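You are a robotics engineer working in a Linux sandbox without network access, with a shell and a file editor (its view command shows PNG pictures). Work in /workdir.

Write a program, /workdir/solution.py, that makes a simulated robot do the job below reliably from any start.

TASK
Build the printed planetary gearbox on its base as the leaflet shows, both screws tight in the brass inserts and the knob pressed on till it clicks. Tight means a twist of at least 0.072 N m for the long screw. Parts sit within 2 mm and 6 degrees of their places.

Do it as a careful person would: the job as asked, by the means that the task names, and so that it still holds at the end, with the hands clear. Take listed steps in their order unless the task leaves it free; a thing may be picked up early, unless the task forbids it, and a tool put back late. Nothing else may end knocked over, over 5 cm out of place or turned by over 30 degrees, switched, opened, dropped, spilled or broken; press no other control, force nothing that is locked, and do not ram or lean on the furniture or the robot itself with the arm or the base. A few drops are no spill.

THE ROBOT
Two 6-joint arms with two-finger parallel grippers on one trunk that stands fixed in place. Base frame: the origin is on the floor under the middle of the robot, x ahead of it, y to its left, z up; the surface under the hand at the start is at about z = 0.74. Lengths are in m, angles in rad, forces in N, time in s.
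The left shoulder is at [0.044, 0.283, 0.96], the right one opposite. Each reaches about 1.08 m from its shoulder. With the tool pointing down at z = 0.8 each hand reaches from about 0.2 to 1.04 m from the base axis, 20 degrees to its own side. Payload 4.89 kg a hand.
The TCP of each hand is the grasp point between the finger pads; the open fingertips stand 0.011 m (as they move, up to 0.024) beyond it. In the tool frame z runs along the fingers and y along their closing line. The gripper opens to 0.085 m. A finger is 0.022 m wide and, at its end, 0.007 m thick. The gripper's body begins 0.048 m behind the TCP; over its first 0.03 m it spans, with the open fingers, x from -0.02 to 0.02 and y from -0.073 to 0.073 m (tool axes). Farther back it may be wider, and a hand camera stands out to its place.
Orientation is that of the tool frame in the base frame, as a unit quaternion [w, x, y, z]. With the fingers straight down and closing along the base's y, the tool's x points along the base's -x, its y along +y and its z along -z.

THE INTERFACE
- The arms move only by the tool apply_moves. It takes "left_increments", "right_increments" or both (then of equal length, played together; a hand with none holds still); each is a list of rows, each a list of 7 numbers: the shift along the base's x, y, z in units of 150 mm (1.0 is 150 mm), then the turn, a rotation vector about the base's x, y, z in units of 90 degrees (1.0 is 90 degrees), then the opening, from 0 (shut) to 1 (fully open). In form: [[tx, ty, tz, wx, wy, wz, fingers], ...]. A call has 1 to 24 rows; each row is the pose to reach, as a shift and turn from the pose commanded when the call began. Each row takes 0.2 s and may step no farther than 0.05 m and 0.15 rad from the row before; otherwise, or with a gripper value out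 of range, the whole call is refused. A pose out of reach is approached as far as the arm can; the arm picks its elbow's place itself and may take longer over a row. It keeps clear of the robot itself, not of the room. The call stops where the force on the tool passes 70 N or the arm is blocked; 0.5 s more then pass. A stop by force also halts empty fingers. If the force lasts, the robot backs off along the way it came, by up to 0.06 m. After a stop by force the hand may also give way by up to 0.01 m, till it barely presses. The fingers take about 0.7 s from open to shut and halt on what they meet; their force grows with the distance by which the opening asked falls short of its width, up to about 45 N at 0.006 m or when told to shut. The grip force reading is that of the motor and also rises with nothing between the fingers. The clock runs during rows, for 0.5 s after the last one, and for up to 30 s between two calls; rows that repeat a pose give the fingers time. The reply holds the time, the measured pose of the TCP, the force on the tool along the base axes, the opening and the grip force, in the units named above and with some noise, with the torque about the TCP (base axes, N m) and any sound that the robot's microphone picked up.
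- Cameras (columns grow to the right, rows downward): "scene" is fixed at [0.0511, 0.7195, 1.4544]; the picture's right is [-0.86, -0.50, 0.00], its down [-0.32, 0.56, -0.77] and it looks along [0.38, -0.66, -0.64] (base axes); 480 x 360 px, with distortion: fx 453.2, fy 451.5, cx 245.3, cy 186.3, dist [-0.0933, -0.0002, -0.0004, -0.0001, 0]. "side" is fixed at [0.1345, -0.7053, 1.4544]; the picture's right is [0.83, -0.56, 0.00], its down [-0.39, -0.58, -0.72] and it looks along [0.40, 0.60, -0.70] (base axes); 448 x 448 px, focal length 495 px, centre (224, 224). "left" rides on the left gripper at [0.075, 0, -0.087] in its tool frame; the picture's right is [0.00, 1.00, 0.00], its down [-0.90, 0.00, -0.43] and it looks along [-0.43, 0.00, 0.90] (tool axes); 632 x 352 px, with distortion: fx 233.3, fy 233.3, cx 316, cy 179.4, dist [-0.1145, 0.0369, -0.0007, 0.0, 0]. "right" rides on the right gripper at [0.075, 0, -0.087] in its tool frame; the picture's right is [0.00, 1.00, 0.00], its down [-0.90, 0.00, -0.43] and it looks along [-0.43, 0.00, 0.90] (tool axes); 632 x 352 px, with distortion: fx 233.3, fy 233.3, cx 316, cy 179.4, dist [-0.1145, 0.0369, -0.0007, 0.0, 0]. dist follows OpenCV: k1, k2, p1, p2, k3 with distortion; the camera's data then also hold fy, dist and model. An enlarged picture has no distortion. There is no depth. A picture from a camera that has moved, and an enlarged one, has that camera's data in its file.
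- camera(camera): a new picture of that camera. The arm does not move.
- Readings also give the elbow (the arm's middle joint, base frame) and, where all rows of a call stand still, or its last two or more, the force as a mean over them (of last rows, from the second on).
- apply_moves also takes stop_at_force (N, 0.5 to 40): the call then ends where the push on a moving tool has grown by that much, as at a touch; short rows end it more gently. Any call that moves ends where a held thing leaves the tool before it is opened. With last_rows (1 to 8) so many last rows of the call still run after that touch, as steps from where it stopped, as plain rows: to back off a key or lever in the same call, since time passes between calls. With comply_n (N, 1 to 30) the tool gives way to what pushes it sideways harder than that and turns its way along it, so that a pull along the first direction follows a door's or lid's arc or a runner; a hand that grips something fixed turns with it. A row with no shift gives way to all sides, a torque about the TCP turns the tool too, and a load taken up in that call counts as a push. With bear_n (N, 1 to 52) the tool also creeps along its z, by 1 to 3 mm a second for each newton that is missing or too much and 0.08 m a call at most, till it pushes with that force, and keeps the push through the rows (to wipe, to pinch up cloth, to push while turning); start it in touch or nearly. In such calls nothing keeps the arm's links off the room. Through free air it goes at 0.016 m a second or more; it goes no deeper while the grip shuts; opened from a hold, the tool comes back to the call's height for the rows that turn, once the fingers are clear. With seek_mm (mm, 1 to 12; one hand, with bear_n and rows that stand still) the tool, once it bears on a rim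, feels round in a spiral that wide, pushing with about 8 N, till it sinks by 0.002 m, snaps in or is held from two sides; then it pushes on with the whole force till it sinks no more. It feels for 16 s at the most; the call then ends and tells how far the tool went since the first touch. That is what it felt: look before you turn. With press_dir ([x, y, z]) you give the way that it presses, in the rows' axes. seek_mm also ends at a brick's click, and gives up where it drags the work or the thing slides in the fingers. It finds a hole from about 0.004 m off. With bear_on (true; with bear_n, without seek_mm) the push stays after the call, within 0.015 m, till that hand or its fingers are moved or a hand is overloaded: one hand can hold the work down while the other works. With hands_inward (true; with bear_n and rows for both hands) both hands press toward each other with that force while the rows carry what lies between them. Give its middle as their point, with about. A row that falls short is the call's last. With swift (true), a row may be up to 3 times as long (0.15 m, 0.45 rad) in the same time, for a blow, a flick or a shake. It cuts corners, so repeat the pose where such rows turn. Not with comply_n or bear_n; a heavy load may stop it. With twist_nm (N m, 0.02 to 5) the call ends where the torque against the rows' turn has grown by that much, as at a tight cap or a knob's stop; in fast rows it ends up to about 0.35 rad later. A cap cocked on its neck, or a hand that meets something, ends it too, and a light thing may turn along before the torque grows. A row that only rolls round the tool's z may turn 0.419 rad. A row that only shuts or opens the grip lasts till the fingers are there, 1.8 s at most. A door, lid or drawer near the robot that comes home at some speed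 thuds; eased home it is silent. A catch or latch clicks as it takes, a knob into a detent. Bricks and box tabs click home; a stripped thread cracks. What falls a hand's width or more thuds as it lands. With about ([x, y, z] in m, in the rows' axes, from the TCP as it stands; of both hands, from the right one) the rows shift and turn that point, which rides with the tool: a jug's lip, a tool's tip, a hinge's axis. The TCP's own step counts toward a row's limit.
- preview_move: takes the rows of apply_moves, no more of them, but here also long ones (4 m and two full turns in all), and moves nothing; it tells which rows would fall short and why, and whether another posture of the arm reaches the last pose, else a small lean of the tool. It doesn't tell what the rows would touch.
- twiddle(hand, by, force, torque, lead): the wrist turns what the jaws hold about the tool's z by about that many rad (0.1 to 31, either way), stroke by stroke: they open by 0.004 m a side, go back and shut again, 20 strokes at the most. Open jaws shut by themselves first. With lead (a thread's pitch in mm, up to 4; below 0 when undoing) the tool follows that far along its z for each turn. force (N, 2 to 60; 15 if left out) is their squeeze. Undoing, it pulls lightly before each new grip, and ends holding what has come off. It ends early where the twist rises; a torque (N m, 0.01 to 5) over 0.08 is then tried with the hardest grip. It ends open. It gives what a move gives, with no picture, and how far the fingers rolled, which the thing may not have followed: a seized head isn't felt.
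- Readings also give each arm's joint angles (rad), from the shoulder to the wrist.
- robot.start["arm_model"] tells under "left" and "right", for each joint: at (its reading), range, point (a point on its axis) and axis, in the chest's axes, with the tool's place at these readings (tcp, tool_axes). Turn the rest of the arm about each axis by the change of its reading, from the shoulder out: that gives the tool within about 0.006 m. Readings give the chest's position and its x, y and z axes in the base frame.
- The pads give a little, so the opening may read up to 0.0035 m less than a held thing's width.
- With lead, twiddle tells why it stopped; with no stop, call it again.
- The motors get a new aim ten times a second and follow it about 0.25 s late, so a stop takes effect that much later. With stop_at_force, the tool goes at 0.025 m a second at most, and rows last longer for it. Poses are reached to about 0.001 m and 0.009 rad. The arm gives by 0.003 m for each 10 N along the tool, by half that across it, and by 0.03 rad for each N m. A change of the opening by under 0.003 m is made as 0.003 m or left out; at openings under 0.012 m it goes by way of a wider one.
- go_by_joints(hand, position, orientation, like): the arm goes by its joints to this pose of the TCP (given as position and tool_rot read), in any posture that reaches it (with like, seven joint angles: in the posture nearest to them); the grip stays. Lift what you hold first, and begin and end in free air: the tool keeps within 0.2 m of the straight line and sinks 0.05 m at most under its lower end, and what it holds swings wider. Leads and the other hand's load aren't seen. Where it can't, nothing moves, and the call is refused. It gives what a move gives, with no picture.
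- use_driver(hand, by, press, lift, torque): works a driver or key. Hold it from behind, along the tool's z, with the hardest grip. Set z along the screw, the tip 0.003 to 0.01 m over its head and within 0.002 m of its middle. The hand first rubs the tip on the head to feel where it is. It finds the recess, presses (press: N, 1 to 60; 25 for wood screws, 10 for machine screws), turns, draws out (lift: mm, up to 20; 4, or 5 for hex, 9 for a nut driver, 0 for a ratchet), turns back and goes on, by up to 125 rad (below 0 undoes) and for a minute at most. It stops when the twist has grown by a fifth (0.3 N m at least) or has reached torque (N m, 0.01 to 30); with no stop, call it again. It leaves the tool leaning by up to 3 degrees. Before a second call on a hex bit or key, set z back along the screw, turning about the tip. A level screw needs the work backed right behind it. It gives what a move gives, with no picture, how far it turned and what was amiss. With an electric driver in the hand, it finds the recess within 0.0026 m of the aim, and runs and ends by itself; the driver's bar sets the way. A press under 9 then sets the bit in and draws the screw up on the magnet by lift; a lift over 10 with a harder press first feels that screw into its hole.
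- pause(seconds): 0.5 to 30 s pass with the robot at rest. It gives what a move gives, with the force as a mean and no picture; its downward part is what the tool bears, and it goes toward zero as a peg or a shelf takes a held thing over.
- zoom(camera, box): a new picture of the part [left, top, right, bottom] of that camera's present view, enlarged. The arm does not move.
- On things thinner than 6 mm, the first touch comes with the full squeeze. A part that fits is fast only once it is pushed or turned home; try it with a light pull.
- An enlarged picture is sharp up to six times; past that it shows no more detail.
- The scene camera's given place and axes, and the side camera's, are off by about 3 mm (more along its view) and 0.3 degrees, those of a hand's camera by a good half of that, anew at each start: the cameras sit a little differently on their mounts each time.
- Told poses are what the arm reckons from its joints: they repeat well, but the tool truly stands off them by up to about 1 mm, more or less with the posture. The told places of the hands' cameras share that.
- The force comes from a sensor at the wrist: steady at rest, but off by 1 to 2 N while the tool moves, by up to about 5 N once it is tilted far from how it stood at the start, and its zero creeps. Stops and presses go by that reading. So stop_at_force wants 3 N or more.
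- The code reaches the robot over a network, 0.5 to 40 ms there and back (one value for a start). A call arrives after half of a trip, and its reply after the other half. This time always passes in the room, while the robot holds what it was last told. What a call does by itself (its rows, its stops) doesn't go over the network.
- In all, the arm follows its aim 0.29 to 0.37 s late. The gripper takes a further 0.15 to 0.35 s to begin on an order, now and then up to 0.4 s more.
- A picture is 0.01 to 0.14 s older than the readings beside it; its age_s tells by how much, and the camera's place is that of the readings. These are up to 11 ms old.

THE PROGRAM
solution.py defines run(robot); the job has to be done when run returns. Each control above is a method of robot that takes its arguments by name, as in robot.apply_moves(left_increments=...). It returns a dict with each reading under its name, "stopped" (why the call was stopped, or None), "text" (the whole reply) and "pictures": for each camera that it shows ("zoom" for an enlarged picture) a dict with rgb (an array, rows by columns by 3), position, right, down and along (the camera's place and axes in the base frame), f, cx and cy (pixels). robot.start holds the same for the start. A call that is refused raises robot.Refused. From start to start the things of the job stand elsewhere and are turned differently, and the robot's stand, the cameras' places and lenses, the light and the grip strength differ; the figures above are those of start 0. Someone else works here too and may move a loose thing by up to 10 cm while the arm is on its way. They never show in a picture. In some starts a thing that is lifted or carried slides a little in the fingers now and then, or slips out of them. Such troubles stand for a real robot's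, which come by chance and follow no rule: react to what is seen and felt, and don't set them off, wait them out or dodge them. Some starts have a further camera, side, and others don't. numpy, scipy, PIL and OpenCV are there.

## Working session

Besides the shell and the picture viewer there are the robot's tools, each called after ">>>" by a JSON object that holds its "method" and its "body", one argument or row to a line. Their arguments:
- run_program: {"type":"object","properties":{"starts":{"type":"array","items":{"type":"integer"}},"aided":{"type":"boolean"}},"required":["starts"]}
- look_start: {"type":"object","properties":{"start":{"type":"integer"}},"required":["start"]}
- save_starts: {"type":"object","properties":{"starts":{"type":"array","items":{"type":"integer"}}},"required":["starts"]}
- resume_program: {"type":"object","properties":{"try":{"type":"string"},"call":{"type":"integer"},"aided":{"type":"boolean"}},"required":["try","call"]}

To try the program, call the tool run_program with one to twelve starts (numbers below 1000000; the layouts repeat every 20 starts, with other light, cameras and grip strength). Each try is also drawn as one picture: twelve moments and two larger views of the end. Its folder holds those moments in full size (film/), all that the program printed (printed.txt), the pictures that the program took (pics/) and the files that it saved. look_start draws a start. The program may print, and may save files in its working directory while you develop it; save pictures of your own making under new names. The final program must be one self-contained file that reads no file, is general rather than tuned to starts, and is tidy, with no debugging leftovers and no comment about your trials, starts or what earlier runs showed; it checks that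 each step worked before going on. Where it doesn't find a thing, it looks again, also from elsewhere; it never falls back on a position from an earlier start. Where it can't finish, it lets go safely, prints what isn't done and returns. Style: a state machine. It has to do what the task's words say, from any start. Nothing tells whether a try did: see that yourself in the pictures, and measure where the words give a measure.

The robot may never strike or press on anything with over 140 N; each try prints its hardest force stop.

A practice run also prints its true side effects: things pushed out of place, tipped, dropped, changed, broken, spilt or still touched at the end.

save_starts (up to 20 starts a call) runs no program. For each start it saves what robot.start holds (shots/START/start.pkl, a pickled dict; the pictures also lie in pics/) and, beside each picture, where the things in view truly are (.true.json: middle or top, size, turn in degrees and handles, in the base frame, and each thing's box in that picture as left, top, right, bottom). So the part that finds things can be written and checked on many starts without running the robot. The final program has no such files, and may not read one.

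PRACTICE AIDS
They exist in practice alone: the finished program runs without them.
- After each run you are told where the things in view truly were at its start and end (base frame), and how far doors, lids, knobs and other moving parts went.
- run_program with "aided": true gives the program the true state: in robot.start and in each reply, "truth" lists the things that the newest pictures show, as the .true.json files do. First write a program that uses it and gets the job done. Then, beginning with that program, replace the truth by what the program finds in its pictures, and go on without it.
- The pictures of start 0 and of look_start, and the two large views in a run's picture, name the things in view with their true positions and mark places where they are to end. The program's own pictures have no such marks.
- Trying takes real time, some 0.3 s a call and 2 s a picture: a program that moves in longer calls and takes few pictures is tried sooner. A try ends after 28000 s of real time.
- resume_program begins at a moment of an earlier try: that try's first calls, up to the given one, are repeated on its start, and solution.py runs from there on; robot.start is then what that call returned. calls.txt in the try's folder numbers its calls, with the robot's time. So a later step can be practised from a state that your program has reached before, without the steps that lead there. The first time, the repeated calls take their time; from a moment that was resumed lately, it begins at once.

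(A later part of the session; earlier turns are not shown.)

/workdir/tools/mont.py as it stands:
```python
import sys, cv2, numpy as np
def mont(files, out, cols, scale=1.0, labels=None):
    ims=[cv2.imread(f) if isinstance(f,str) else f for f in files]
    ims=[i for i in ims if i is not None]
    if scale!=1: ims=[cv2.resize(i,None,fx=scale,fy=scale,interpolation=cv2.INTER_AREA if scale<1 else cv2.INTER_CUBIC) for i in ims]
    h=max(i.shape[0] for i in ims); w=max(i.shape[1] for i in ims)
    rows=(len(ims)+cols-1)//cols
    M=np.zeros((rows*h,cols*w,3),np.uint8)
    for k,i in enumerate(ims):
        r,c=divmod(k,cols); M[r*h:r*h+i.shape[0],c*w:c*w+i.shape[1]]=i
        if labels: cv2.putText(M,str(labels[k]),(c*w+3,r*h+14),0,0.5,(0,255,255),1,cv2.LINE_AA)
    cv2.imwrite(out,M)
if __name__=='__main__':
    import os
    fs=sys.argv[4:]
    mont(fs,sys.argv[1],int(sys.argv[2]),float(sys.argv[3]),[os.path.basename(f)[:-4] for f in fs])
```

>>> {"method": "run_program", "body": {
  "starts": [21,23,25,29,22,30,32,35,36,38]
}}

```text
start 21: the program ran to its end; ended at 21 s after 19 calls; force stops 0; side effects: none; picture: runs/009_start21/film.png
truly, at the start (base frame, m): gearbox base middle [0.39, -0.07, 0.755], turned -90.0 degrees; planet gear middle [0.319, 0.028, 0.746], turned -18.0 degrees; planet gear middle [0.429, 0.105, 0.746], turned 44.0 degrees; planet gear middle [0.522, -0.063, 0.746], turned -59.0 degrees; planet gear middle [0.391, 0.033, 0.746], turned 33.0 degrees; planet gear middle [0.538, 0.251, 0.746], turned 150.0 degrees; planet gear middle [0.469, -0.079, 0.746], turned 107.0 degrees; ball bearing middle [0.302, 0.088, 0.756], turned -79.0 degrees; ball bearing middle [0.357, 0.099, 0.756], turned -79.0 degrees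; output carrier middle [0.286, -0.184, 0.754], turned 108.0 degrees; middle carrier middle [0.287, -0.449, 0.756], turned 32.0 degrees; sun gear middle [0.51, -0.136, 0.761], turned 29.0 degrees; dowel pin middle [0.327, -0.224, 0.785], turned -88.0 degrees; dowel pin middle [0.329, -0.259, 0.785], turned -88.0 degrees; ring gear middle [0.276, -0.105, 0.752], turned -6.0 degrees; ring gear middle [0.443, 0.182, 0.752], turned 117.0 degrees
truly, at the end (base frame, m): gearbox base middle [0.39, -0.07, 0.755], turned -90.0 degrees; planet gear middle [0.319, 0.028, 0.746], turned -18.0 degrees; planet gear middle [0.429, 0.105, 0.746], turned 44.0 degrees; planet gear middle [0.522, -0.063, 0.746], turned -59.0 degrees; planet gear middle [0.391, 0.033, 0.746], turned 33.0 degrees; planet gear middle [0.538, 0.251, 0.746], turned 150.0 degrees; planet gear middle [0.469, -0.079, 0.746], turned 107.0 degrees; ball bearing middle [0.302, 0.088, 0.756], turned -79.0 degrees; ball bearing middle [0.357, 0.099, 0.756], turned -79.0 degrees; output carrier middle [0.286, -0.184, 0.754], turned 108.0 degrees; middle carrier middle [0.287, -0.449, 0.756], turned 32.0 degrees; sun gear middle [0.51, -0.136, 0.761], turned 29.0 degrees; dowel pin middle [0.327, -0.224, 0.785], turned -88.0 degrees; dowel pin middle [0.329, -0.259, 0.785], turned -88.0 degrees; ring gear middle [0.276, -0.105, 0.752], turned -6.0 degrees; ring gear middle [0.443, 0.182, 0.752], turned 117.0 degrees
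short [0.575 0.25  1.12 ] [-0.0007 -0.0266 -0.0011]

start 23: the program ran to its end; ended at 22 s after 19 calls; force stops 0; side effects: none; picture: runs/009_start23/film.png
truly, at the start (base frame, m): gearbox base middle [0.538, 0.03, 0.755], turned -8.0 degrees; planet gear middle [0.567, 0.125, 0.746], turned 79.0 degrees; planet gear middle [0.457, 0.162, 0.746], turned -92.0 degrees; planet gear middle [0.44, 0.226, 0.746], turned -101.0 degrees; planet gear middle [0.456, 0.354, 0.746], turned 102.0 degrees; planet gear middle [0.315, 0.359, 0.746], turned -38.0 degrees; planet gear middle [0.422, 0.004, 0.746], turned -35.0 degrees; ball bearing middle [0.284, 0.145, 0.756], turned -98.0 degrees; ball bearing middle [0.34, 0.137, 0.756], turned -98.0 degrees; output carrier middle [0.476, -0.111, 0.757], turned 149.0 degrees; middle carrier middle [0.305, -0.191, 0.756], turned -81.0 degrees; sun gear middle [0.572, -0.218, 0.761], turned -151.0 degrees; dowel pin middle [0.388, -0.048, 0.785], turned -81.0 degrees; dowel pin middle [0.394, -0.083, 0.785], turned -81.0 degrees; ring gear middle [0.341, 0.025, 0.752], turned 11.0 degrees; ring gear middle [0.603, 0.344, 0.752], turned 167.0 degrees
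truly, at the end (base frame, m): gearbox base middle [0.538, 0.03, 0.755], turned -8.0 degrees; planet gear middle [0.567, 0.125, 0.746], turned 79.0 degrees; planet gear middle [0.457, 0.162, 0.746], turned -92.0 degrees; planet gear middle [0.44, 0.226, 0.746], turned -101.0 degrees; planet gear middle [0.456, 0.354, 0.746], turned 102.0 degrees; planet gear middle [0.315, 0.359, 0.746], turned -38.0 degrees; planet gear middle [0.422, 0.004, 0.746], turned -35.0 degrees; ball bearing middle [0.284, 0.145, 0.756], turned -98.0 degrees; ball bearing middle [0.34, 0.137, 0.756], turned -98.0 degrees; output carrier middle [0.476, -0.111, 0.757], turned 149.0 degrees; middle carrier middle [0.305, -0.191, 0.756], turned -81.0 degrees; sun gear middle [0.572, -0.218, 0.761], turned -151.0 degrees; dowel pin middle [0.388, -0.048, 0.785], turned -81.0 degrees; dowel pin middle [0.394, -0.083, 0.785], turned -81.0 degrees; ring gear middle [0.341, 0.025, 0.752], turned 11.0 degrees; ring gear middle [0.603, 0.344, 0.752], turned 167.0 degrees
short [0.575 0.25  1.12 ] [-0.0008 -0.026  -0.0011]

start 25: the program ran to its end; ended at 23 s after 19 calls; force stops 0; side effects: none; picture: runs/009_start25/film.png
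truly, at the start (base frame, m): gearbox base middle [0.455, 0.003, 0.755], turned -89.0 degrees; planet gear middle [0.335, 0.163, 0.749], turned 27.0 degrees; planet gear middle [0.496, 0.094, 0.746], turned -120.0 degrees; planet gear middle [0.358, -0.041, 0.746], turned -14.0 degrees; planet gear middle [0.483, 0.282, 0.746], turned 177.0 degrees; planet gear middle [0.518, 0.133, 0.746], turned 100.0 degrees; planet gear middle [0.506, 0.219, 0.746], turned 171.0 degrees; ball bearing middle [0.372, 0.134, 0.756], turned -74.0 degrees; ball bearing middle [0.426, 0.149, 0.756], turned -74.0 degrees; output carrier middle [0.367, -0.339, 0.757], turned -86.0 degrees; middle carrier middle [0.284, -0.097, 0.756], turned -66.0 degrees; sun gear middle [0.284, 0.023, 0.761], turned -41.0 degrees; dowel pin middle [0.434, -0.113, 0.785], turned -92.0 degrees; dowel pin middle [0.433, -0.148, 0.785], turned -92.0 degrees; ring gear middle [0.556, -0.024, 0.752], turned -73.0 degrees; ring gear middle [0.607, 0.287, 0.752], turned 70.0 degrees
truly, at the end (base frame, m): gearbox base middle [0.455, 0.003, 0.755], turned -89.0 degrees; planet gear middle [0.335, 0.163, 0.749], turned 27.0 degrees; planet gear middle [0.496, 0.094, 0.746], turned -120.0 degrees; planet gear middle [0.358, -0.041, 0.746], turned -14.0 degrees; planet gear middle [0.483, 0.282, 0.746], turned 177.0 degrees; planet gear middle [0.518, 0.133, 0.746], turned 100.0 degrees; planet gear middle [0.506, 0.219, 0.746], turned 171.0 degrees; ball bearing middle [0.372, 0.134, 0.756], turned -74.0 degrees; ball bearing middle [0.426, 0.149, 0.756], turned -74.0 degrees; output carrier middle [0.367, -0.339, 0.757], turned -86.0 degrees; middle carrier middle [0.284, -0.097, 0.756], turned -66.0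 degrees; sun gear middle [0.284, 0.023, 0.761], turned -41.0 degrees; dowel pin middle [0.434, -0.113, 0.785], turned -92.0 degrees; dowel pin middle [0.433, -0.148, 0.785], turned -92.0 degrees; ring gear middle [0.556, -0.024, 0.752], turned -73.0 degrees; ring gear middle [0.607, 0.287, 0.752], turned 70.0 degrees
short [0.575 0.25  1.12 ] [-0.0005 -0.0275 -0.0006]

start 29: the program ran to its end; ended at 22 s after 19 calls; force stops 0; side effects: none; picture: runs/009_start29/film.png
truly, at the start (base frame, m): gearbox base middle [0.384, -0.131, 0.755], turned -82.0 degrees; planet gear middle [0.404, 0.071, 0.749], turned 84.0 degrees; planet gear middle [0.545, -0.128, 0.746], turned -100.0 degrees; planet gear middle [0.441, -0.019, 0.746], turned -56.0 degrees; planet gear middle [0.312, -0.03, 0.746], turned -46.0 degrees; planet gear middle [0.247, 0.25, 0.746], turned -131.0 degrees; planet gear middle [0.301, 0.225, 0.746], turned -44.0 degrees; ball bearing middle [0.323, 0.023, 0.756], turned -86.0 degrees; ball bearing middle [0.378, 0.026, 0.756], turned -86.0 degrees; output carrier middle [0.27, -0.449, 0.757], turned -179.0 degrees; middle carrier middle [0.27, -0.283, 0.756], turned -21.0 degrees; sun gear middle [0.289, -0.104, 0.761], turned 124.0 degrees; dowel pin middle [0.383, -0.25, 0.785], turned -97.0 degrees; dowel pin middle [0.379, -0.284, 0.785], turned -97.0 degrees; ring gear middle [0.56, -0.051, 0.752], turned -43.0 degrees; ring gear middle [0.516, 0.104, 0.752], turned -140.0 degrees
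truly, at the end (base frame, m): gearbox base middle [0.384, -0.131, 0.755], turned -82.0 degrees; planet gear middle [0.404, 0.071, 0.749], turned 84.0 degrees; planet gear middle [0.545, -0.128, 0.746], turned -100.0 degrees; planet gear middle [0.441, -0.019, 0.746], turned -56.0 degrees; planet gear middle [0.312, -0.03, 0.746], turned -46.0 degrees; planet gear middle [0.247, 0.25, 0.746], turned -131.0 degrees; planet gear middle [0.301, 0.225, 0.746], turned -44.0 degrees; ball bearing middle [0.323, 0.023, 0.756], turned -86.0 degrees; ball bearing middle [0.378, 0.026, 0.756], turned -86.0 degrees; output carrier middle [0.27, -0.449, 0.757], turned -179.0 degrees; middle carrier middle [0.27, -0.283, 0.756], turned -21.0 degrees; sun gear middle [0.289, -0.104, 0.761], turned 124.0 degrees; dowel pin middle [0.383, -0.25, 0.785], turned -97.0 degrees; dowel pin middle [0.379, -0.284, 0.785], turned -97.0 degrees; ring gear middle [0.56, -0.051, 0.752], turned -43.0 degrees; ring gear middle [0.516, 0.104, 0.752], turned -140.0 degrees
short [0.575 0.25  1.12 ] [-0.0003 -0.0273 -0.0005]

start 22: the program ran to its end; ended at 21 s after 19 calls; force stops 0; side effects: none; picture: runs/009_start22/film.png
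truly, at the start (base frame, m): gearbox base middle [0.434, -0.063, 0.755], turned -88.0 degrees; planet gear middle [0.507, 0.213, 0.746], turned -85.0 degrees; planet gear middle [0.546, -0.03, 0.746], turned -20.0 degrees; planet gear middle [0.351, -0.083, 0.746], turned 0.0 degrees; planet gear middle [0.389, 0.114, 0.752], turned -167.0 degrees; planet gear middle [0.284, 0.005, 0.746], turned -84.0 degrees; planet gear middle [0.496, 0.263, 0.746], turned -11.0 degrees; ball bearing middle [0.355, 0.047, 0.756], turned -96.0 degrees; ball bearing middle [0.41, 0.04, 0.756], turned -96.0 degrees; output carrier middle [0.601, -0.045, 0.757], turned 56.0 degrees; middle carrier middle [0.303, -0.044, 0.756], turned 179.0 degrees; sun gear middle [0.435, -0.289, 0.761], turned -51.0 degrees; dowel pin middle [0.386, -0.171, 0.785], turned -90.0 degrees; dowel pin middle [0.387, -0.206, 0.785], turned -90.0 degrees; ring gear middle [0.545, 0.039, 0.752], turned 86.0 degrees; ring gear middle [0.306, 0.261, 0.752], turned -33.0 degrees
truly, at the end (base frame, m): gearbox base middle [0.434, -0.063, 0.755], turned -88.0 degrees; planet gear middle [0.507, 0.213, 0.746], turned -85.0 degrees; planet gear middle [0.546, -0.03, 0.746], turned -20.0 degrees; planet gear middle [0.351, -0.083, 0.746], turned 0.0 degrees; planet gear middle [0.389, 0.114, 0.752], turned -167.0 degrees; planet gear middle [0.284, 0.005, 0.746], turned -84.0 degrees; planet gear middle [0.496, 0.263, 0.746], turned -11.0 degrees; ball bearing middle [0.355, 0.047, 0.756], turned -96.0 degrees; ball bearing middle [0.41, 0.04, 0.756], turned -96.0 degrees; output carrier middle [0.601, -0.045, 0.757], turned 56.0 degrees; middle carrier middle [0.303, -0.044, 0.756], turned 179.0 degrees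; sun gear middle [0.435, -0.289, 0.761], turned -51.0 degrees; dowel pin middle [0.386, -0.171, 0.785], turned -90.0 degrees; dowel pin middle [0.387, -0.206, 0.785], turned -90.0 degrees; ring gear middle [0.545, 0.039, 0.752], turned 86.0 degrees; ring gear middle [0.306, 0.261, 0.752], turned -33.0 degrees
short [0.575 0.25  1.12 ] [-0.0011 -0.0267 -0.0004]

start 30: the program ran to its end; ended at 21 s after 19 calls; force stops 0; side effects: none; picture: runs/009_start30/film.png
truly, at the start (base frame, m): gearbox base middle [0.435, 0.02, 0.755], turned -178.0 degrees; planet gear middle [0.371, 0.322, 0.746], turned 119.0 degrees; planet gear middle [0.315, 0.246, 0.752], turned -108.0 degrees; planet gear middle [0.344, 0.012, 0.746], turned 47.0 degrees; planet gear middle [0.243, 0.09, 0.746], turned 118.0 degrees; planet gear middle [0.518, 0.123, 0.746], turned -146.0 degrees; planet gear middle [0.434, 0.192, 0.746], turned 54.0 degrees; ball bearing middle [0.302, 0.107, 0.756], turned -90.0 degrees; ball bearing middle [0.358, 0.107, 0.756], turned -90.0 degrees; output carrier middle [0.268, -0.075, 0.757], turned 58.0 degrees; middle carrier middle [0.283, -0.362, 0.756], turned -80.0 degrees; sun gear middle [0.385, -0.095, 0.761], turned 162.0 degrees; dowel pin middle [0.358, -0.168, 0.785], turned -91.0 degrees; dowel pin middle [0.357, -0.203, 0.785], turned -91.0 degrees; ring gear middle [0.513, 0.235, 0.752], turned -125.0 degrees; ring gear middle [0.26, 0.309, 0.752], turned -174.0 degrees
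truly, at the end (base frame, m): gearbox base middle [0.435, 0.02, 0.755], turned -178.0 degrees; planet gear middle [0.371, 0.322, 0.746], turned 119.0 degrees; planet gear middle [0.315, 0.246, 0.752], turned -108.0 degrees; planet gear middle [0.344, 0.012, 0.746], turned 47.0 degrees; planet gear middle [0.243, 0.09, 0.746], turned 118.0 degrees; planet gear middle [0.518, 0.123, 0.746], turned -146.0 degrees; planet gear middle [0.434, 0.192, 0.746], turned 54.0 degrees; ball bearing middle [0.302, 0.107, 0.756], turned -90.0 degrees; ball bearing middle [0.358, 0.107, 0.756], turned -90.0 degrees; output carrier middle [0.268, -0.075, 0.757], turned 58.0 degrees; middle carrier middle [0.283, -0.362, 0.756], turned -80.0 degrees; sun gear middle [0.385, -0.095, 0.761], turned 162.0 degrees; dowel pin middle [0.358, -0.168, 0.785], turned -91.0 degrees; dowel pin middle [0.357, -0.203, 0.785], turned -91.0 degrees; ring gear middle [0.513, 0.235, 0.752], turned -125.0 degrees; ring gear middle [0.26, 0.309, 0.752], turned -174.0 degrees
short [0.575 0.25  1.12 ] [-0.0008 -0.0272 -0.0008]

start 32: the program ran to its end; ended at 21 s after 19 calls; force stops 0; side effects: none; picture: runs/009_start32/film.png
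truly, at the start (base frame, m): gearbox base middle [0.555, -0.147, 0.755], turned 174.0 degrees; planet gear middle [0.281, -0.034, 0.746], turned 97.0 degrees; planet gear middle [0.53, -0.013, 0.746], turned -114.0 degrees; planet gear middle [0.357, -0.108, 0.746], turned -176.0 degrees; planet gear middle [0.267, -0.147, 0.746], turned 32.0 degrees; planet gear middle [0.344, -0.201, 0.746], turned -101.0 degrees; planet gear middle [0.494, 0.203, 0.746], turned -38.0 degrees; ball bearing middle [0.352, 0.007, 0.756], turned -90.0 degrees; ball bearing middle [0.408, 0.007, 0.756], turned -90.0 degrees; output carrier middle [0.403, -0.448, 0.757], turned 155.0 degrees; middle carrier middle [0.423, -0.112, 0.756], turned -87.0 degrees; sun gear middle [0.28, -0.421, 0.761], turned -141.0 degrees; dowel pin middle [0.41, -0.25, 0.785], turned -90.0 degrees; dowel pin middle [0.41, -0.285, 0.785], turned -90.0 degrees; ring gear middle [0.495, 0.084, 0.752], turned 43.0 degrees; ring gear middle [0.602, 0.181, 0.752], turned -77.0 degrees
truly, at the end (base frame, m): gearbox base middle [0.555, -0.147, 0.755], turned 174.0 degrees; planet gear middle [0.281, -0.034, 0.746], turned 97.0 degrees; planet gear middle [0.53, -0.013, 0.746], turned -114.0 degrees; planet gear middle [0.357, -0.108, 0.746], turned -176.0 degrees; planet gear middle [0.267, -0.147, 0.746], turned 32.0 degrees; planet gear middle [0.344, -0.201, 0.746], turned -101.0 degrees; planet gear middle [0.494, 0.203, 0.746], turned -38.0 degrees; ball bearing middle [0.352, 0.007, 0.756], turned -90.0 degrees; ball bearing middle [0.408, 0.007, 0.756], turned -90.0 degrees; output carrier middle [0.403, -0.448, 0.757], turned 155.0 degrees; middle carrier middle [0.423, -0.112, 0.756], turned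 -87.0 degrees; sun gear middle [0.28, -0.421, 0.761], turned -141.0 degrees; dowel pin middle [0.41, -0.25, 0.785], turned -90.0 degrees; dowel pin middle [0.41, -0.285, 0.785], turned -90.0 degrees; ring gear middle [0.495, 0.084, 0.752], turned 43.0 degrees; ring gear middle [0.602, 0.181, 0.752], turned -77.0 degrees
short [0.575 0.25  1.12 ] [-0.001  -0.0269 -0.001 ]

start 35: the program ran to its end; ended at 24 s after 19 calls; force stops 0; side effects: none; picture: runs/009_start35/film.png
truly, at the start (base frame, m): gearbox base middle [0.414, -0.178, 0.755], turned -104.0 degrees; planet gear middle [0.491, -0.06, 0.746], turned 75.0 degrees; planet gear middle [0.428, 0.043, 0.746], turned 77.0 degrees; planet gear middle [0.47, 0.012, 0.746], turned -28.0 degrees; planet gear middle [0.224, -0.023, 0.746], turned -169.0 degrees; planet gear middle [0.464, 0.081, 0.746], turned -175.0 degrees; planet gear middle [0.403, -0.077, 0.746], turned -106.0 degrees; ball bearing middle [0.29, -0.014, 0.756], turned -94.0 degrees; ball bearing middle [0.346, -0.018, 0.756], turned -94.0 degrees; output carrier middle [0.268, -0.495, 0.757], turned 159.0 degrees; middle carrier middle [0.552, -0.295, 0.756], turned 136.0 degrees; sun gear middle [0.45, -0.453, 0.761], turned -40.0 degrees; dowel pin middle [0.38, -0.306, 0.785], turned -87.0 degrees; dowel pin middle [0.382, -0.341, 0.785], turned -87.0 degrees; ring gear middle [0.544, -0.185, 0.752], turned 40.0 degrees; ring gear middle [0.271, -0.113, 0.752], turned -150.0 degrees
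truly, at the end (base frame, m): gearbox base middle [0.414, -0.178, 0.755], turned -104.0 degrees; planet gear middle [0.491, -0.06, 0.746], turned 75.0 degrees; planet gear middle [0.428, 0.043, 0.746], turned 77.0 degrees; planet gear middle [0.47, 0.012, 0.746], turned -28.0 degrees; planet gear middle [0.224, -0.023, 0.746], turned -169.0 degrees; planet gear middle [0.464, 0.081, 0.746], turned -175.0 degrees; planet gear middle [0.403, -0.077, 0.746], turned -106.0 degrees; ball bearing middle [0.29, -0.014, 0.756], turned -94.0 degrees; ball bearing middle [0.346, -0.018, 0.756], turned -94.0 degrees; output carrier middle [0.268, -0.495, 0.757], turned 159.0 degrees; middle carrier middle [0.552, -0.295, 0.756], turned 136.0 degrees; sun gear middle [0.45, -0.453, 0.761], turned -40.0 degrees; dowel pin middle [0.38, -0.306, 0.785], turned -87.0 degrees; dowel pin middle [0.382, -0.341, 0.785], turned -87.0 degrees; ring gear middle [0.544, -0.185, 0.752], turned 40.0 degrees; ring gear middle [0.271, -0.113, 0.752], turned -150.0 degrees
short [0.575 0.25  1.12 ] [-0.0015 -0.0259 -0.001 ]

start 36: the program ran to its end; ended at 22 s after 19 calls; force stops 0; side effects: none; picture: runs/009_start36/film.png
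truly, at the start (base frame, m): gearbox base middle [0.498, -0.016, 0.755], turned 52.0 degrees; planet gear middle [0.45, 0.092, 0.746], turned -90.0 degrees; planet gear middle [0.41, 0.096, 0.746], turned -86.0 degrees; planet gear middle [0.308, 0.157, 0.746], turned 126.0 degrees; planet gear middle [0.446, -0.16, 0.746], turned 113.0 degrees; planet gear middle [0.332, -0.194, 0.746], turned -107.0 degrees; planet gear middle [0.248, 0.151, 0.746], turned 30.0 degrees; ball bearing middle [0.255, -0.086, 0.756], turned -86.0 degrees; ball bearing middle [0.311, -0.082, 0.756], turned -86.0 degrees; output carrier middle [0.549, -0.434, 0.757], turned 12.0 degrees; middle carrier middle [0.232, -0.315, 0.756], turned -90.0 degrees; sun gear middle [0.487, -0.359, 0.761], turned -73.0 degrees; dowel pin middle [0.377, -0.293, 0.785], turned -99.0 degrees; dowel pin middle [0.372, -0.328, 0.785], turned -99.0 degrees; ring gear middle [0.259, -0.178, 0.752], turned -78.0 degrees; ring gear middle [0.521, 0.155, 0.752], turned 7.0 degrees
truly, at the end (base frame, m): gearbox base middle [0.498, -0.016, 0.755], turned 52.0 degrees; planet gear middle [0.45, 0.092, 0.746], turned -90.0 degrees; planet gear middle [0.41, 0.096, 0.746], turned -86.0 degrees; planet gear middle [0.308, 0.157, 0.746], turned 126.0 degrees; planet gear middle [0.446, -0.16, 0.746], turned 113.0 degrees; planet gear middle [0.332, -0.194, 0.746], turned -107.0 degrees; planet gear middle [0.248, 0.151, 0.746], turned 30.0 degrees; ball bearing middle [0.255, -0.086, 0.756], turned -86.0 degrees; ball bearing middle [0.311, -0.082, 0.756], turned -86.0 degrees; output carrier middle [0.549, -0.434, 0.757], turned 12.0 degrees; middle carrier middle [0.232, -0.315, 0.756], turned -90.0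 degrees; sun gear middle [0.487, -0.359, 0.761], turned -73.0 degrees; dowel pin middle [0.377, -0.293, 0.785], turned -99.0 degrees; dowel pin middle [0.372, -0.328, 0.785], turned -99.0 degrees; ring gear middle [0.259, -0.178, 0.752], turned -78.0 degrees; ring gear middle [0.521, 0.155, 0.752], turned 7.0 degrees
short [0.575 0.25  1.12 ] [-0.0015 -0.0258 -0.0007]

start 38: the program ran to its end; ended at 21 s after 19 calls; force stops 0; side effects: none; picture: runs/009_start38/film.png
truly, at the start (base frame, m): gearbox base middle [0.49, -0.07, 0.755], turned -90.0 degrees; planet gear middle [0.635, -0.061, 0.746], turned 3.0 degrees; planet gear middle [0.495, 0.026, 0.746], turned -126.0 degrees; planet gear middle [0.558, 0.072, 0.746], turned -101.0 degrees; planet gear middle [0.333, 0.014, 0.746], turned -172.0 degrees; planet gear middle [0.682, -0.088, 0.746], turned -83.0 degrees; planet gear middle [0.326, -0.036, 0.746], turned -6.0 degrees; ball bearing middle [0.402, 0.057, 0.756], turned -90.0 degrees; ball bearing middle [0.458, 0.057, 0.756], turned -90.0 degrees; output carrier middle [0.647, -0.355, 0.757], turned -155.0 degrees; middle carrier middle [0.578, -0.129, 0.756], turned -47.0 degrees; sun gear middle [0.698, -0.146, 0.761], turned 92.0 degrees; dowel pin middle [0.436, -0.17, 0.785], turned -76.0 degrees; dowel pin middle [0.445, -0.204, 0.785], turned -76.0 degrees; ring gear middle [0.645, 0.056, 0.752], turned -147.0 degrees; ring gear middle [0.569, 0.246, 0.752], turned -172.0 degrees
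truly, at the end (base frame, m): gearbox base middle [0.49, -0.07, 0.755], turned -90.0 degrees; planet gear middle [0.635, -0.061, 0.746], turned 3.0 degrees; planet gear middle [0.495, 0.026, 0.746], turned -126.0 degrees; planet gear middle [0.558, 0.072, 0.746], turned -101.0 degrees; planet gear middle [0.333, 0.014, 0.746], turned -172.0 degrees; planet gear middle [0.682, -0.088, 0.746], turned -83.0 degrees; planet gear middle [0.326, -0.036, 0.746], turned -6.0 degrees; ball bearing middle [0.402, 0.057, 0.756], turned -90.0 degrees; ball bearing middle [0.458, 0.057, 0.756], turned -90.0 degrees; output carrier middle [0.647, -0.355, 0.757], turned -155.0 degrees; middle carrier middle [0.578, -0.129, 0.756], turned -47.0 degrees; sun gear middle [0.698, -0.146, 0.761], turned 92.0 degrees; dowel pin middle [0.436, -0.17, 0.785], turned -76.0 degrees; dowel pin middle [0.445, -0.204, 0.785], turned -76.0 degrees; ring gear middle [0.645, 0.056, 0.752], turned -147.0 degrees; ring gear middle [0.569, 0.246, 0.752], turned -172.0 degrees
short [0.575 0.25  1.12 ] [-0.0011 -0.0264 -0.0005]
```

```bash
cd /workdir; ls runs; P=$(ls -d runs/*_start21)/pics; python3 tools/mont.py v/m.png 4 0.75 $P/*_zoom.png $(ls -d runs/*_start38)/pics/*_zoom.png $(ls -d runs/*_start35)/pics/*_zoom.png
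```

```text
002_start0
003_start0
004_start0
005_start0
006_start0
007_start0
008_start0
009_start21
009_start22
009_start23
009_start25
009_start29
009_start30
009_start32
009_start35
009_start36
009_start38
```

View /workdir/v/m.png

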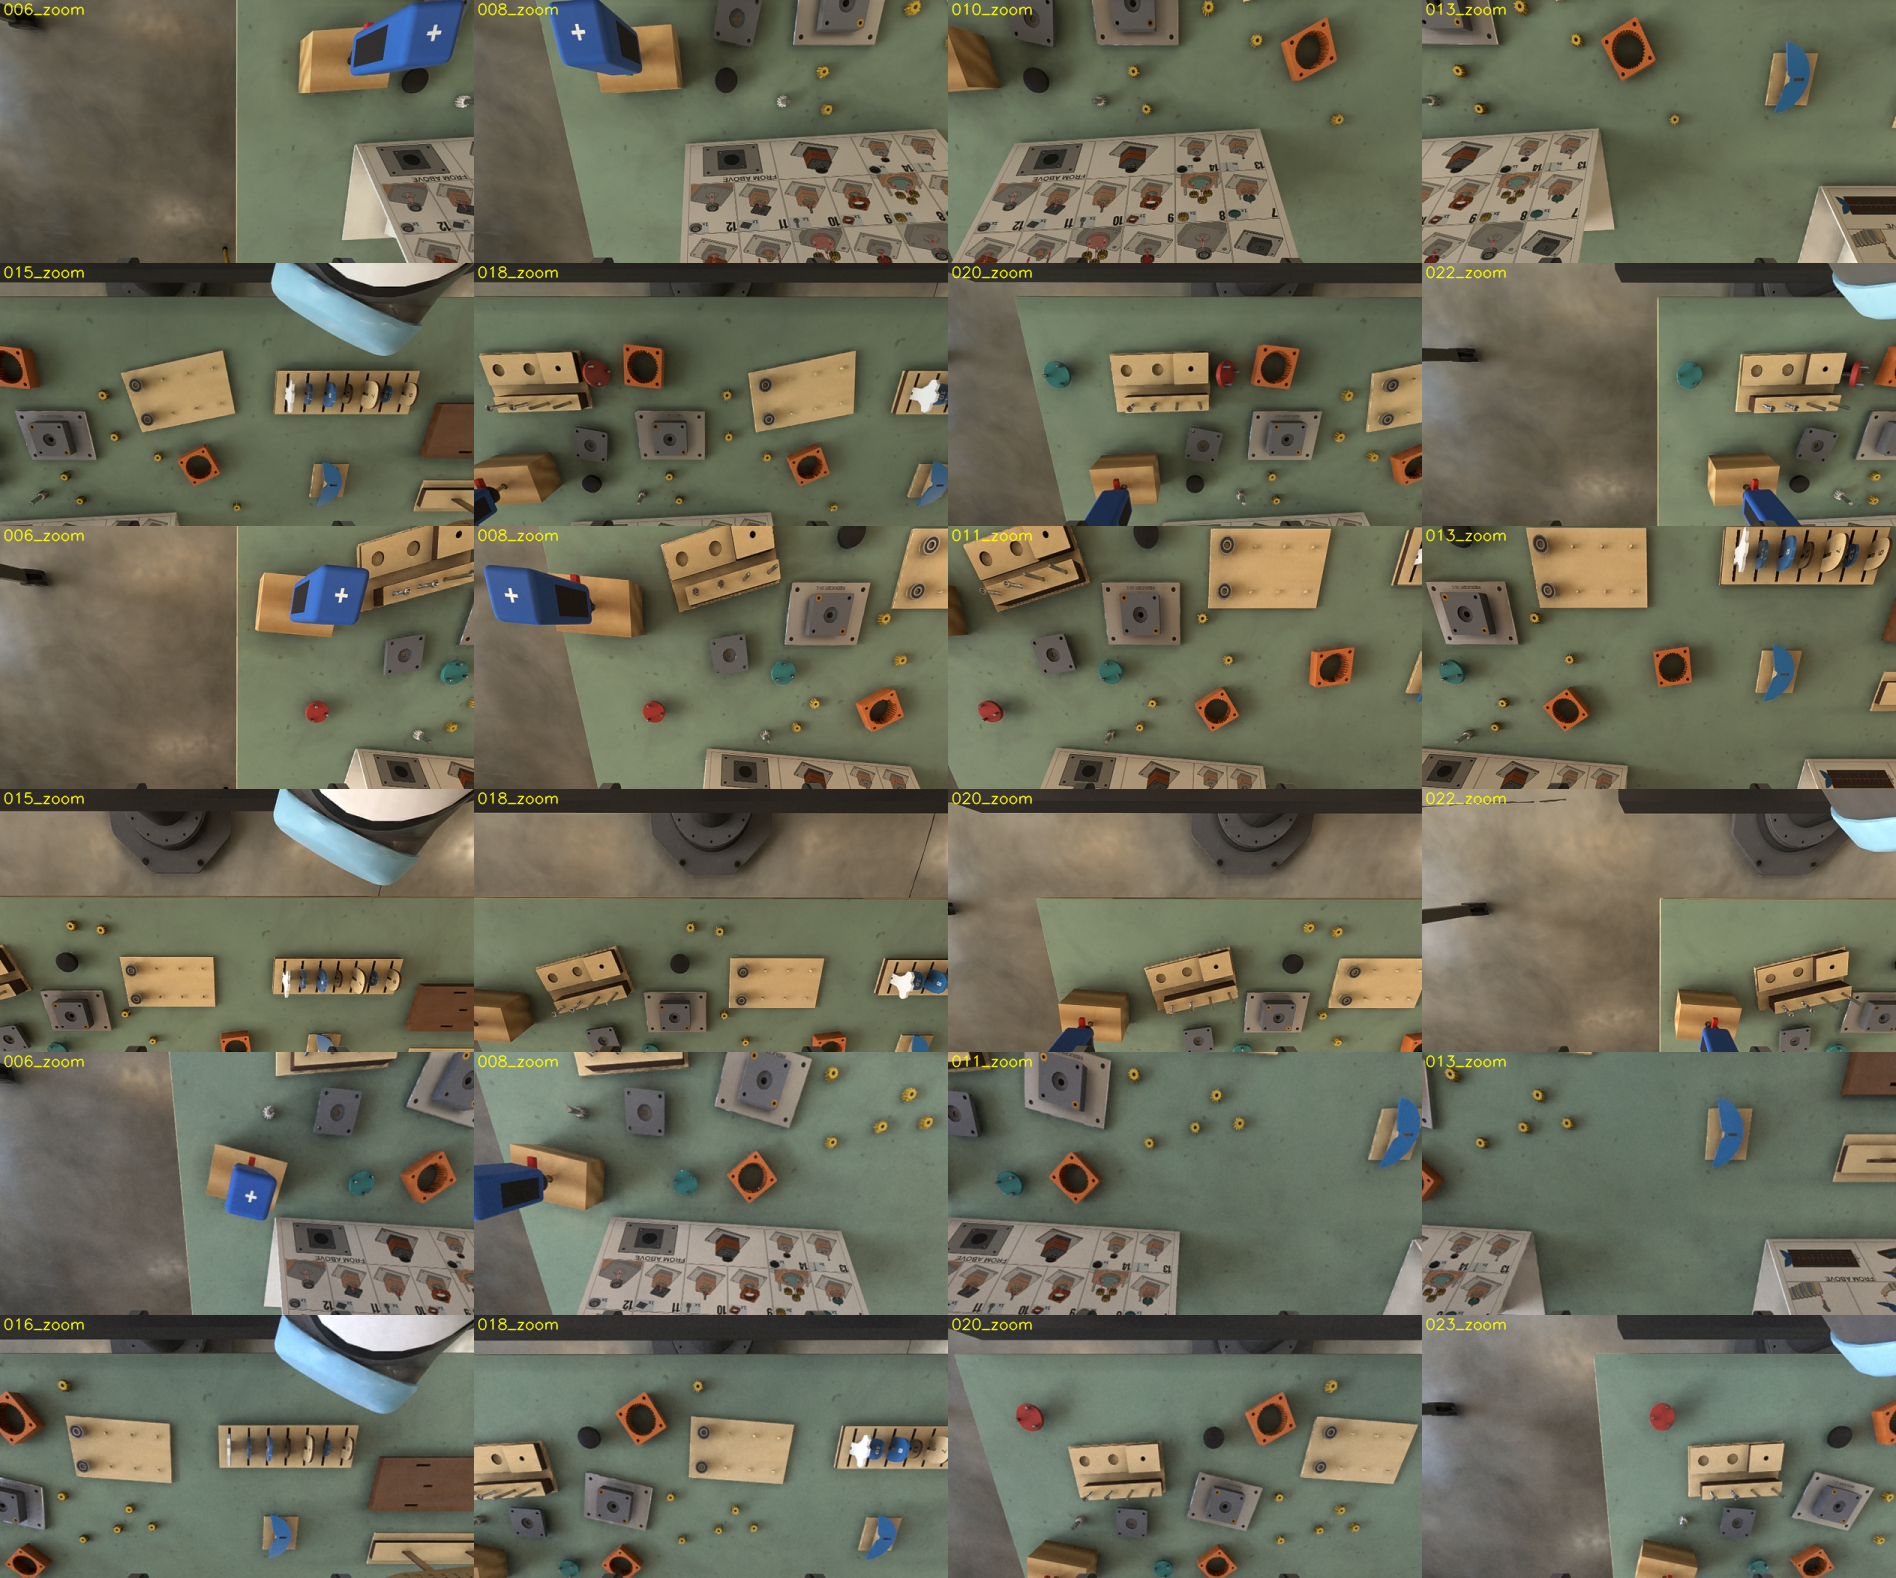

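```bash
cd /workdir && ls && cat dev/lib0.py && cat dev/vis0.py && cat solution.py && ls runs
```

```text
dev
pics
runs
shots
solution.py
start0
tools
v
import numpy as np, cv2, os, json, pickle
from scipy.spatial.transform import Rotation as Rot
np.set_printoptions(precision=4,suppress=True,linewidth=200)
def quat2R(q):
    return Rot.from_quat([q[1],q[2],q[3],q[0]]).as_matrix()
DOWN=np.diag([-1.,1,-1])
def Rz(a): return Rot.from_rotvec([0,0,a]).as_matrix()
def Ry(a): return Rot.from_rotvec([0,a,0]).as_matrix()
def Rx(a): return Rot.from_rotvec([a,0,0]).as_matrix()
CAM=np.array([0.075,0,-0.087]); ALONG=np.array([-0.43,0,0.903])
class Arm:
    def __init__(s,robot,name):
        s.r=robot; s.n=name
        s.p=np.array(robot.start[name+'_position']); s.R=quat2R(robot.start[name+'_tool_rot']); s.g=1.0
        s.last=None
    def move(s,p,R=None,g=None,**k):
        p=np.array(p,float); R=s.R if R is None else R; g=s.g if g is None else g
        d=p-s.p; w=Rot.from_matrix(R@s.R.T).as_rotvec()
        n=max(1,int(np.ceil(max(np.linalg.norm(d)/0.045,np.linalg.norm(w)/0.14))))
        if n>24:
            s.move(s.p+d/2,Rot.from_rotvec(w/2).as_matrix()@s.R,g); return s.move(p,R,g)
        rows=[list(d*i/n/0.15)+list(w*i/n/(np.pi/2))+[g] for i in range(1,n+1)]
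        r=s.r.apply_moves(**{s.n+'_increments':rows},**k)
        s.p=p; s.R=R; s.g=g
        if r['stopped']: print('STOPPED',r['stopped'])
        e=np.array(r[s.n+'_position'])-p
        if np.linalg.norm(e)>0.003: print('short',p,e); s.p=np.array(r[s.n+'_position']); s.R=quat2R(r[s.n+'_tool_rot'])
        s.last=r
        return r
    def aim(s,P,dist,R):
        return s.move(np.array(P)-R@(CAM+ALONG*dist),R)
    def zoom_at(s,P,zoom=6):
        c=s.p+s.R@CAM; v=s.R.T@(np.array(P)-c)
        al=ALONG/np.linalg.norm(ALONG); rt=np.array([0,1.,0]); dn=np.cross(al,rt)
        u=316+233.3*(v@rt)/(v@al); w=179.4+233.3*(v@dn)/(v@al)
        W=632/zoom/2; H=352/zoom/2
        u=np.clip(u,W,632-W); w=np.clip(w,H,352-H)
        return s.r.zoom(camera=s.n,box=[u-W,w-H,u+W,w+H])
def tip(w): return 0.011+np.sqrt(0.0575**2-(w/2-0.0055)**2)-0.044
def hold(A,g,n=2):
    r=A.r.apply_moves(**{A.n+'_increments':[[0,0,0,0,0,0,g]]*n}); A.g=g; return r
import numpy as np, cv2, json, pickle
from scipy.spatial.transform import Rotation as Rot
from scipy.optimize import least_squares
from scipy.ndimage import map_coordinates, gaussian_filter1d
np.set_printoptions(precision=4,suppress=True,linewidth=200)
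def rv(w): return Rot.from_rotvec(w).as_matrix()
def Rz(a): return rv([0,0,a])
class View:
    def __init__(s,pic,cal=np.zeros(7)):
        R=np.column_stack([pic['right'],pic['down'],pic['along']]); U,_,V=np.linalg.svd(R); s.R0=U@V; s.c0=np.array(pic['position'])
        s.f=pic['f']; s.pp=np.array([pic['cx'],pic['cy']])-0.5; s.rgb=pic['rgb']; s.set(cal)
        s.img=cv2.GaussianBlur(s.rgb.astype(np.float32),(0,0),0.8)
    def set(s,cal):
        s.R=s.R0@rv(cal[3:6]); s.c=s.c0+s.R0@cal[:3]; s.fs=s.f*(1+cal[6])
    def proj(s,P):
        q=(P-s.c)@s.R; return q[...,:2]/q[...,2:]*s.fs+s.pp
    def back(s,uv,z):
        d=s.R@np.r_[(np.array(uv)-s.pp)/s.fs,1]; return s.c+d*(z-s.c[2])/d[2]
    def ortho(s,C,half,res,z=None,yaw=0):
        g=np.arange(-half,half,res); X,Y=np.meshgrid(g,-g)
        P=np.stack([X,Y,0*X],-1)@Rz(yaw).T+C
        uv=s.proj(P).astype(np.float32)
        return cv2.remap(s.rgb,uv[...,0],uv[...,1],cv2.INTER_CUBIC)
def load(path,cal=np.zeros(7)):
    d=json.load(open(path[:-4]+'.json')); d['rgb']=cv2.imread(path)[:,:,::-1].copy(); return View(d,cal)
def circle(c,r,n=40,a0=0,a1=2*np.pi):
    a=a0+(a1-a0)*(np.arange(n)+.5)/n; N=np.stack([np.cos(a),np.sin(a),0*a],1)
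    return np.array(c)+r*N,N
def edges(v,P,N,rng,w=None):
    uv=v.proj(P); T=np.cross([0,0,1.],N)
    t=v.proj(P+1e-4*T)-uv; t/=np.linalg.norm(t,axis=1,keepdims=True); n=np.stack([t[:,1],-t[:,0]],1)
    n*=np.sign(((v.proj(P+1e-4*N)-uv)*n).sum(1))[:,None]
    d=np.arange(-rng-1,rng+1.01,0.5)
    S=uv[:,None]+n[:,None]*d[None,:,None]
    prof=np.stack([map_coordinates(v.img[...,k],[S[...,1],S[...,0]],order=1,cval=np.nan) for k in range(3)],-1)
    g=prof[:,2:]-prof[:,:-2]; d=d[1:-1]
    g=np.linalg.norm(g,axis=-1) if w is None else g@np.array(w,float)
    ok=np.isfinite(g).all(1); g=np.nan_to_num(g)
    k=np.clip(g.argmax(1),1,len(d)-2); i=np.arange(len(k)); a,b,c=g[i,k-1],g[i,k],g[i,k+1]
    off=d[k]+0.5*np.clip(0.5*(a-c)/np.minimum(a-2*b+c,-1e-6),-1,1)
    return uv+n*off[:,None],n,b*ok*(np.abs(off)<rng)
import sys; sys.path.insert(0,'/workdir/dev')
from lib0 import *
def run(robot):
    L=Arm(robot,'left'); R=Arm(robot,'right')
    L.move([L.p[0],L.p[1],1.12],DOWN); L.move([0.35,0.68,1.15],DOWN)
    R.move([R.p[0],R.p[1],1.12],DOWN)
    for x,ys in ((0.575,(-0.5,-0.25,0.0,0.25)),(0.335,(0.25,0.0,-0.25,-0.5))):
        for y in ys:
            R.move([x,y,1.12],DOWN)
            robot.zoom(camera='right',box=[122,0,510,216])
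002_start0
003_start0
004_start0
005_start0
006_start0
007_start0
008_start0
009_start21
009_start22
009_start23
009_start25
009_start29
009_start30
009_start32
009_start35
009_start36
009_start38
```

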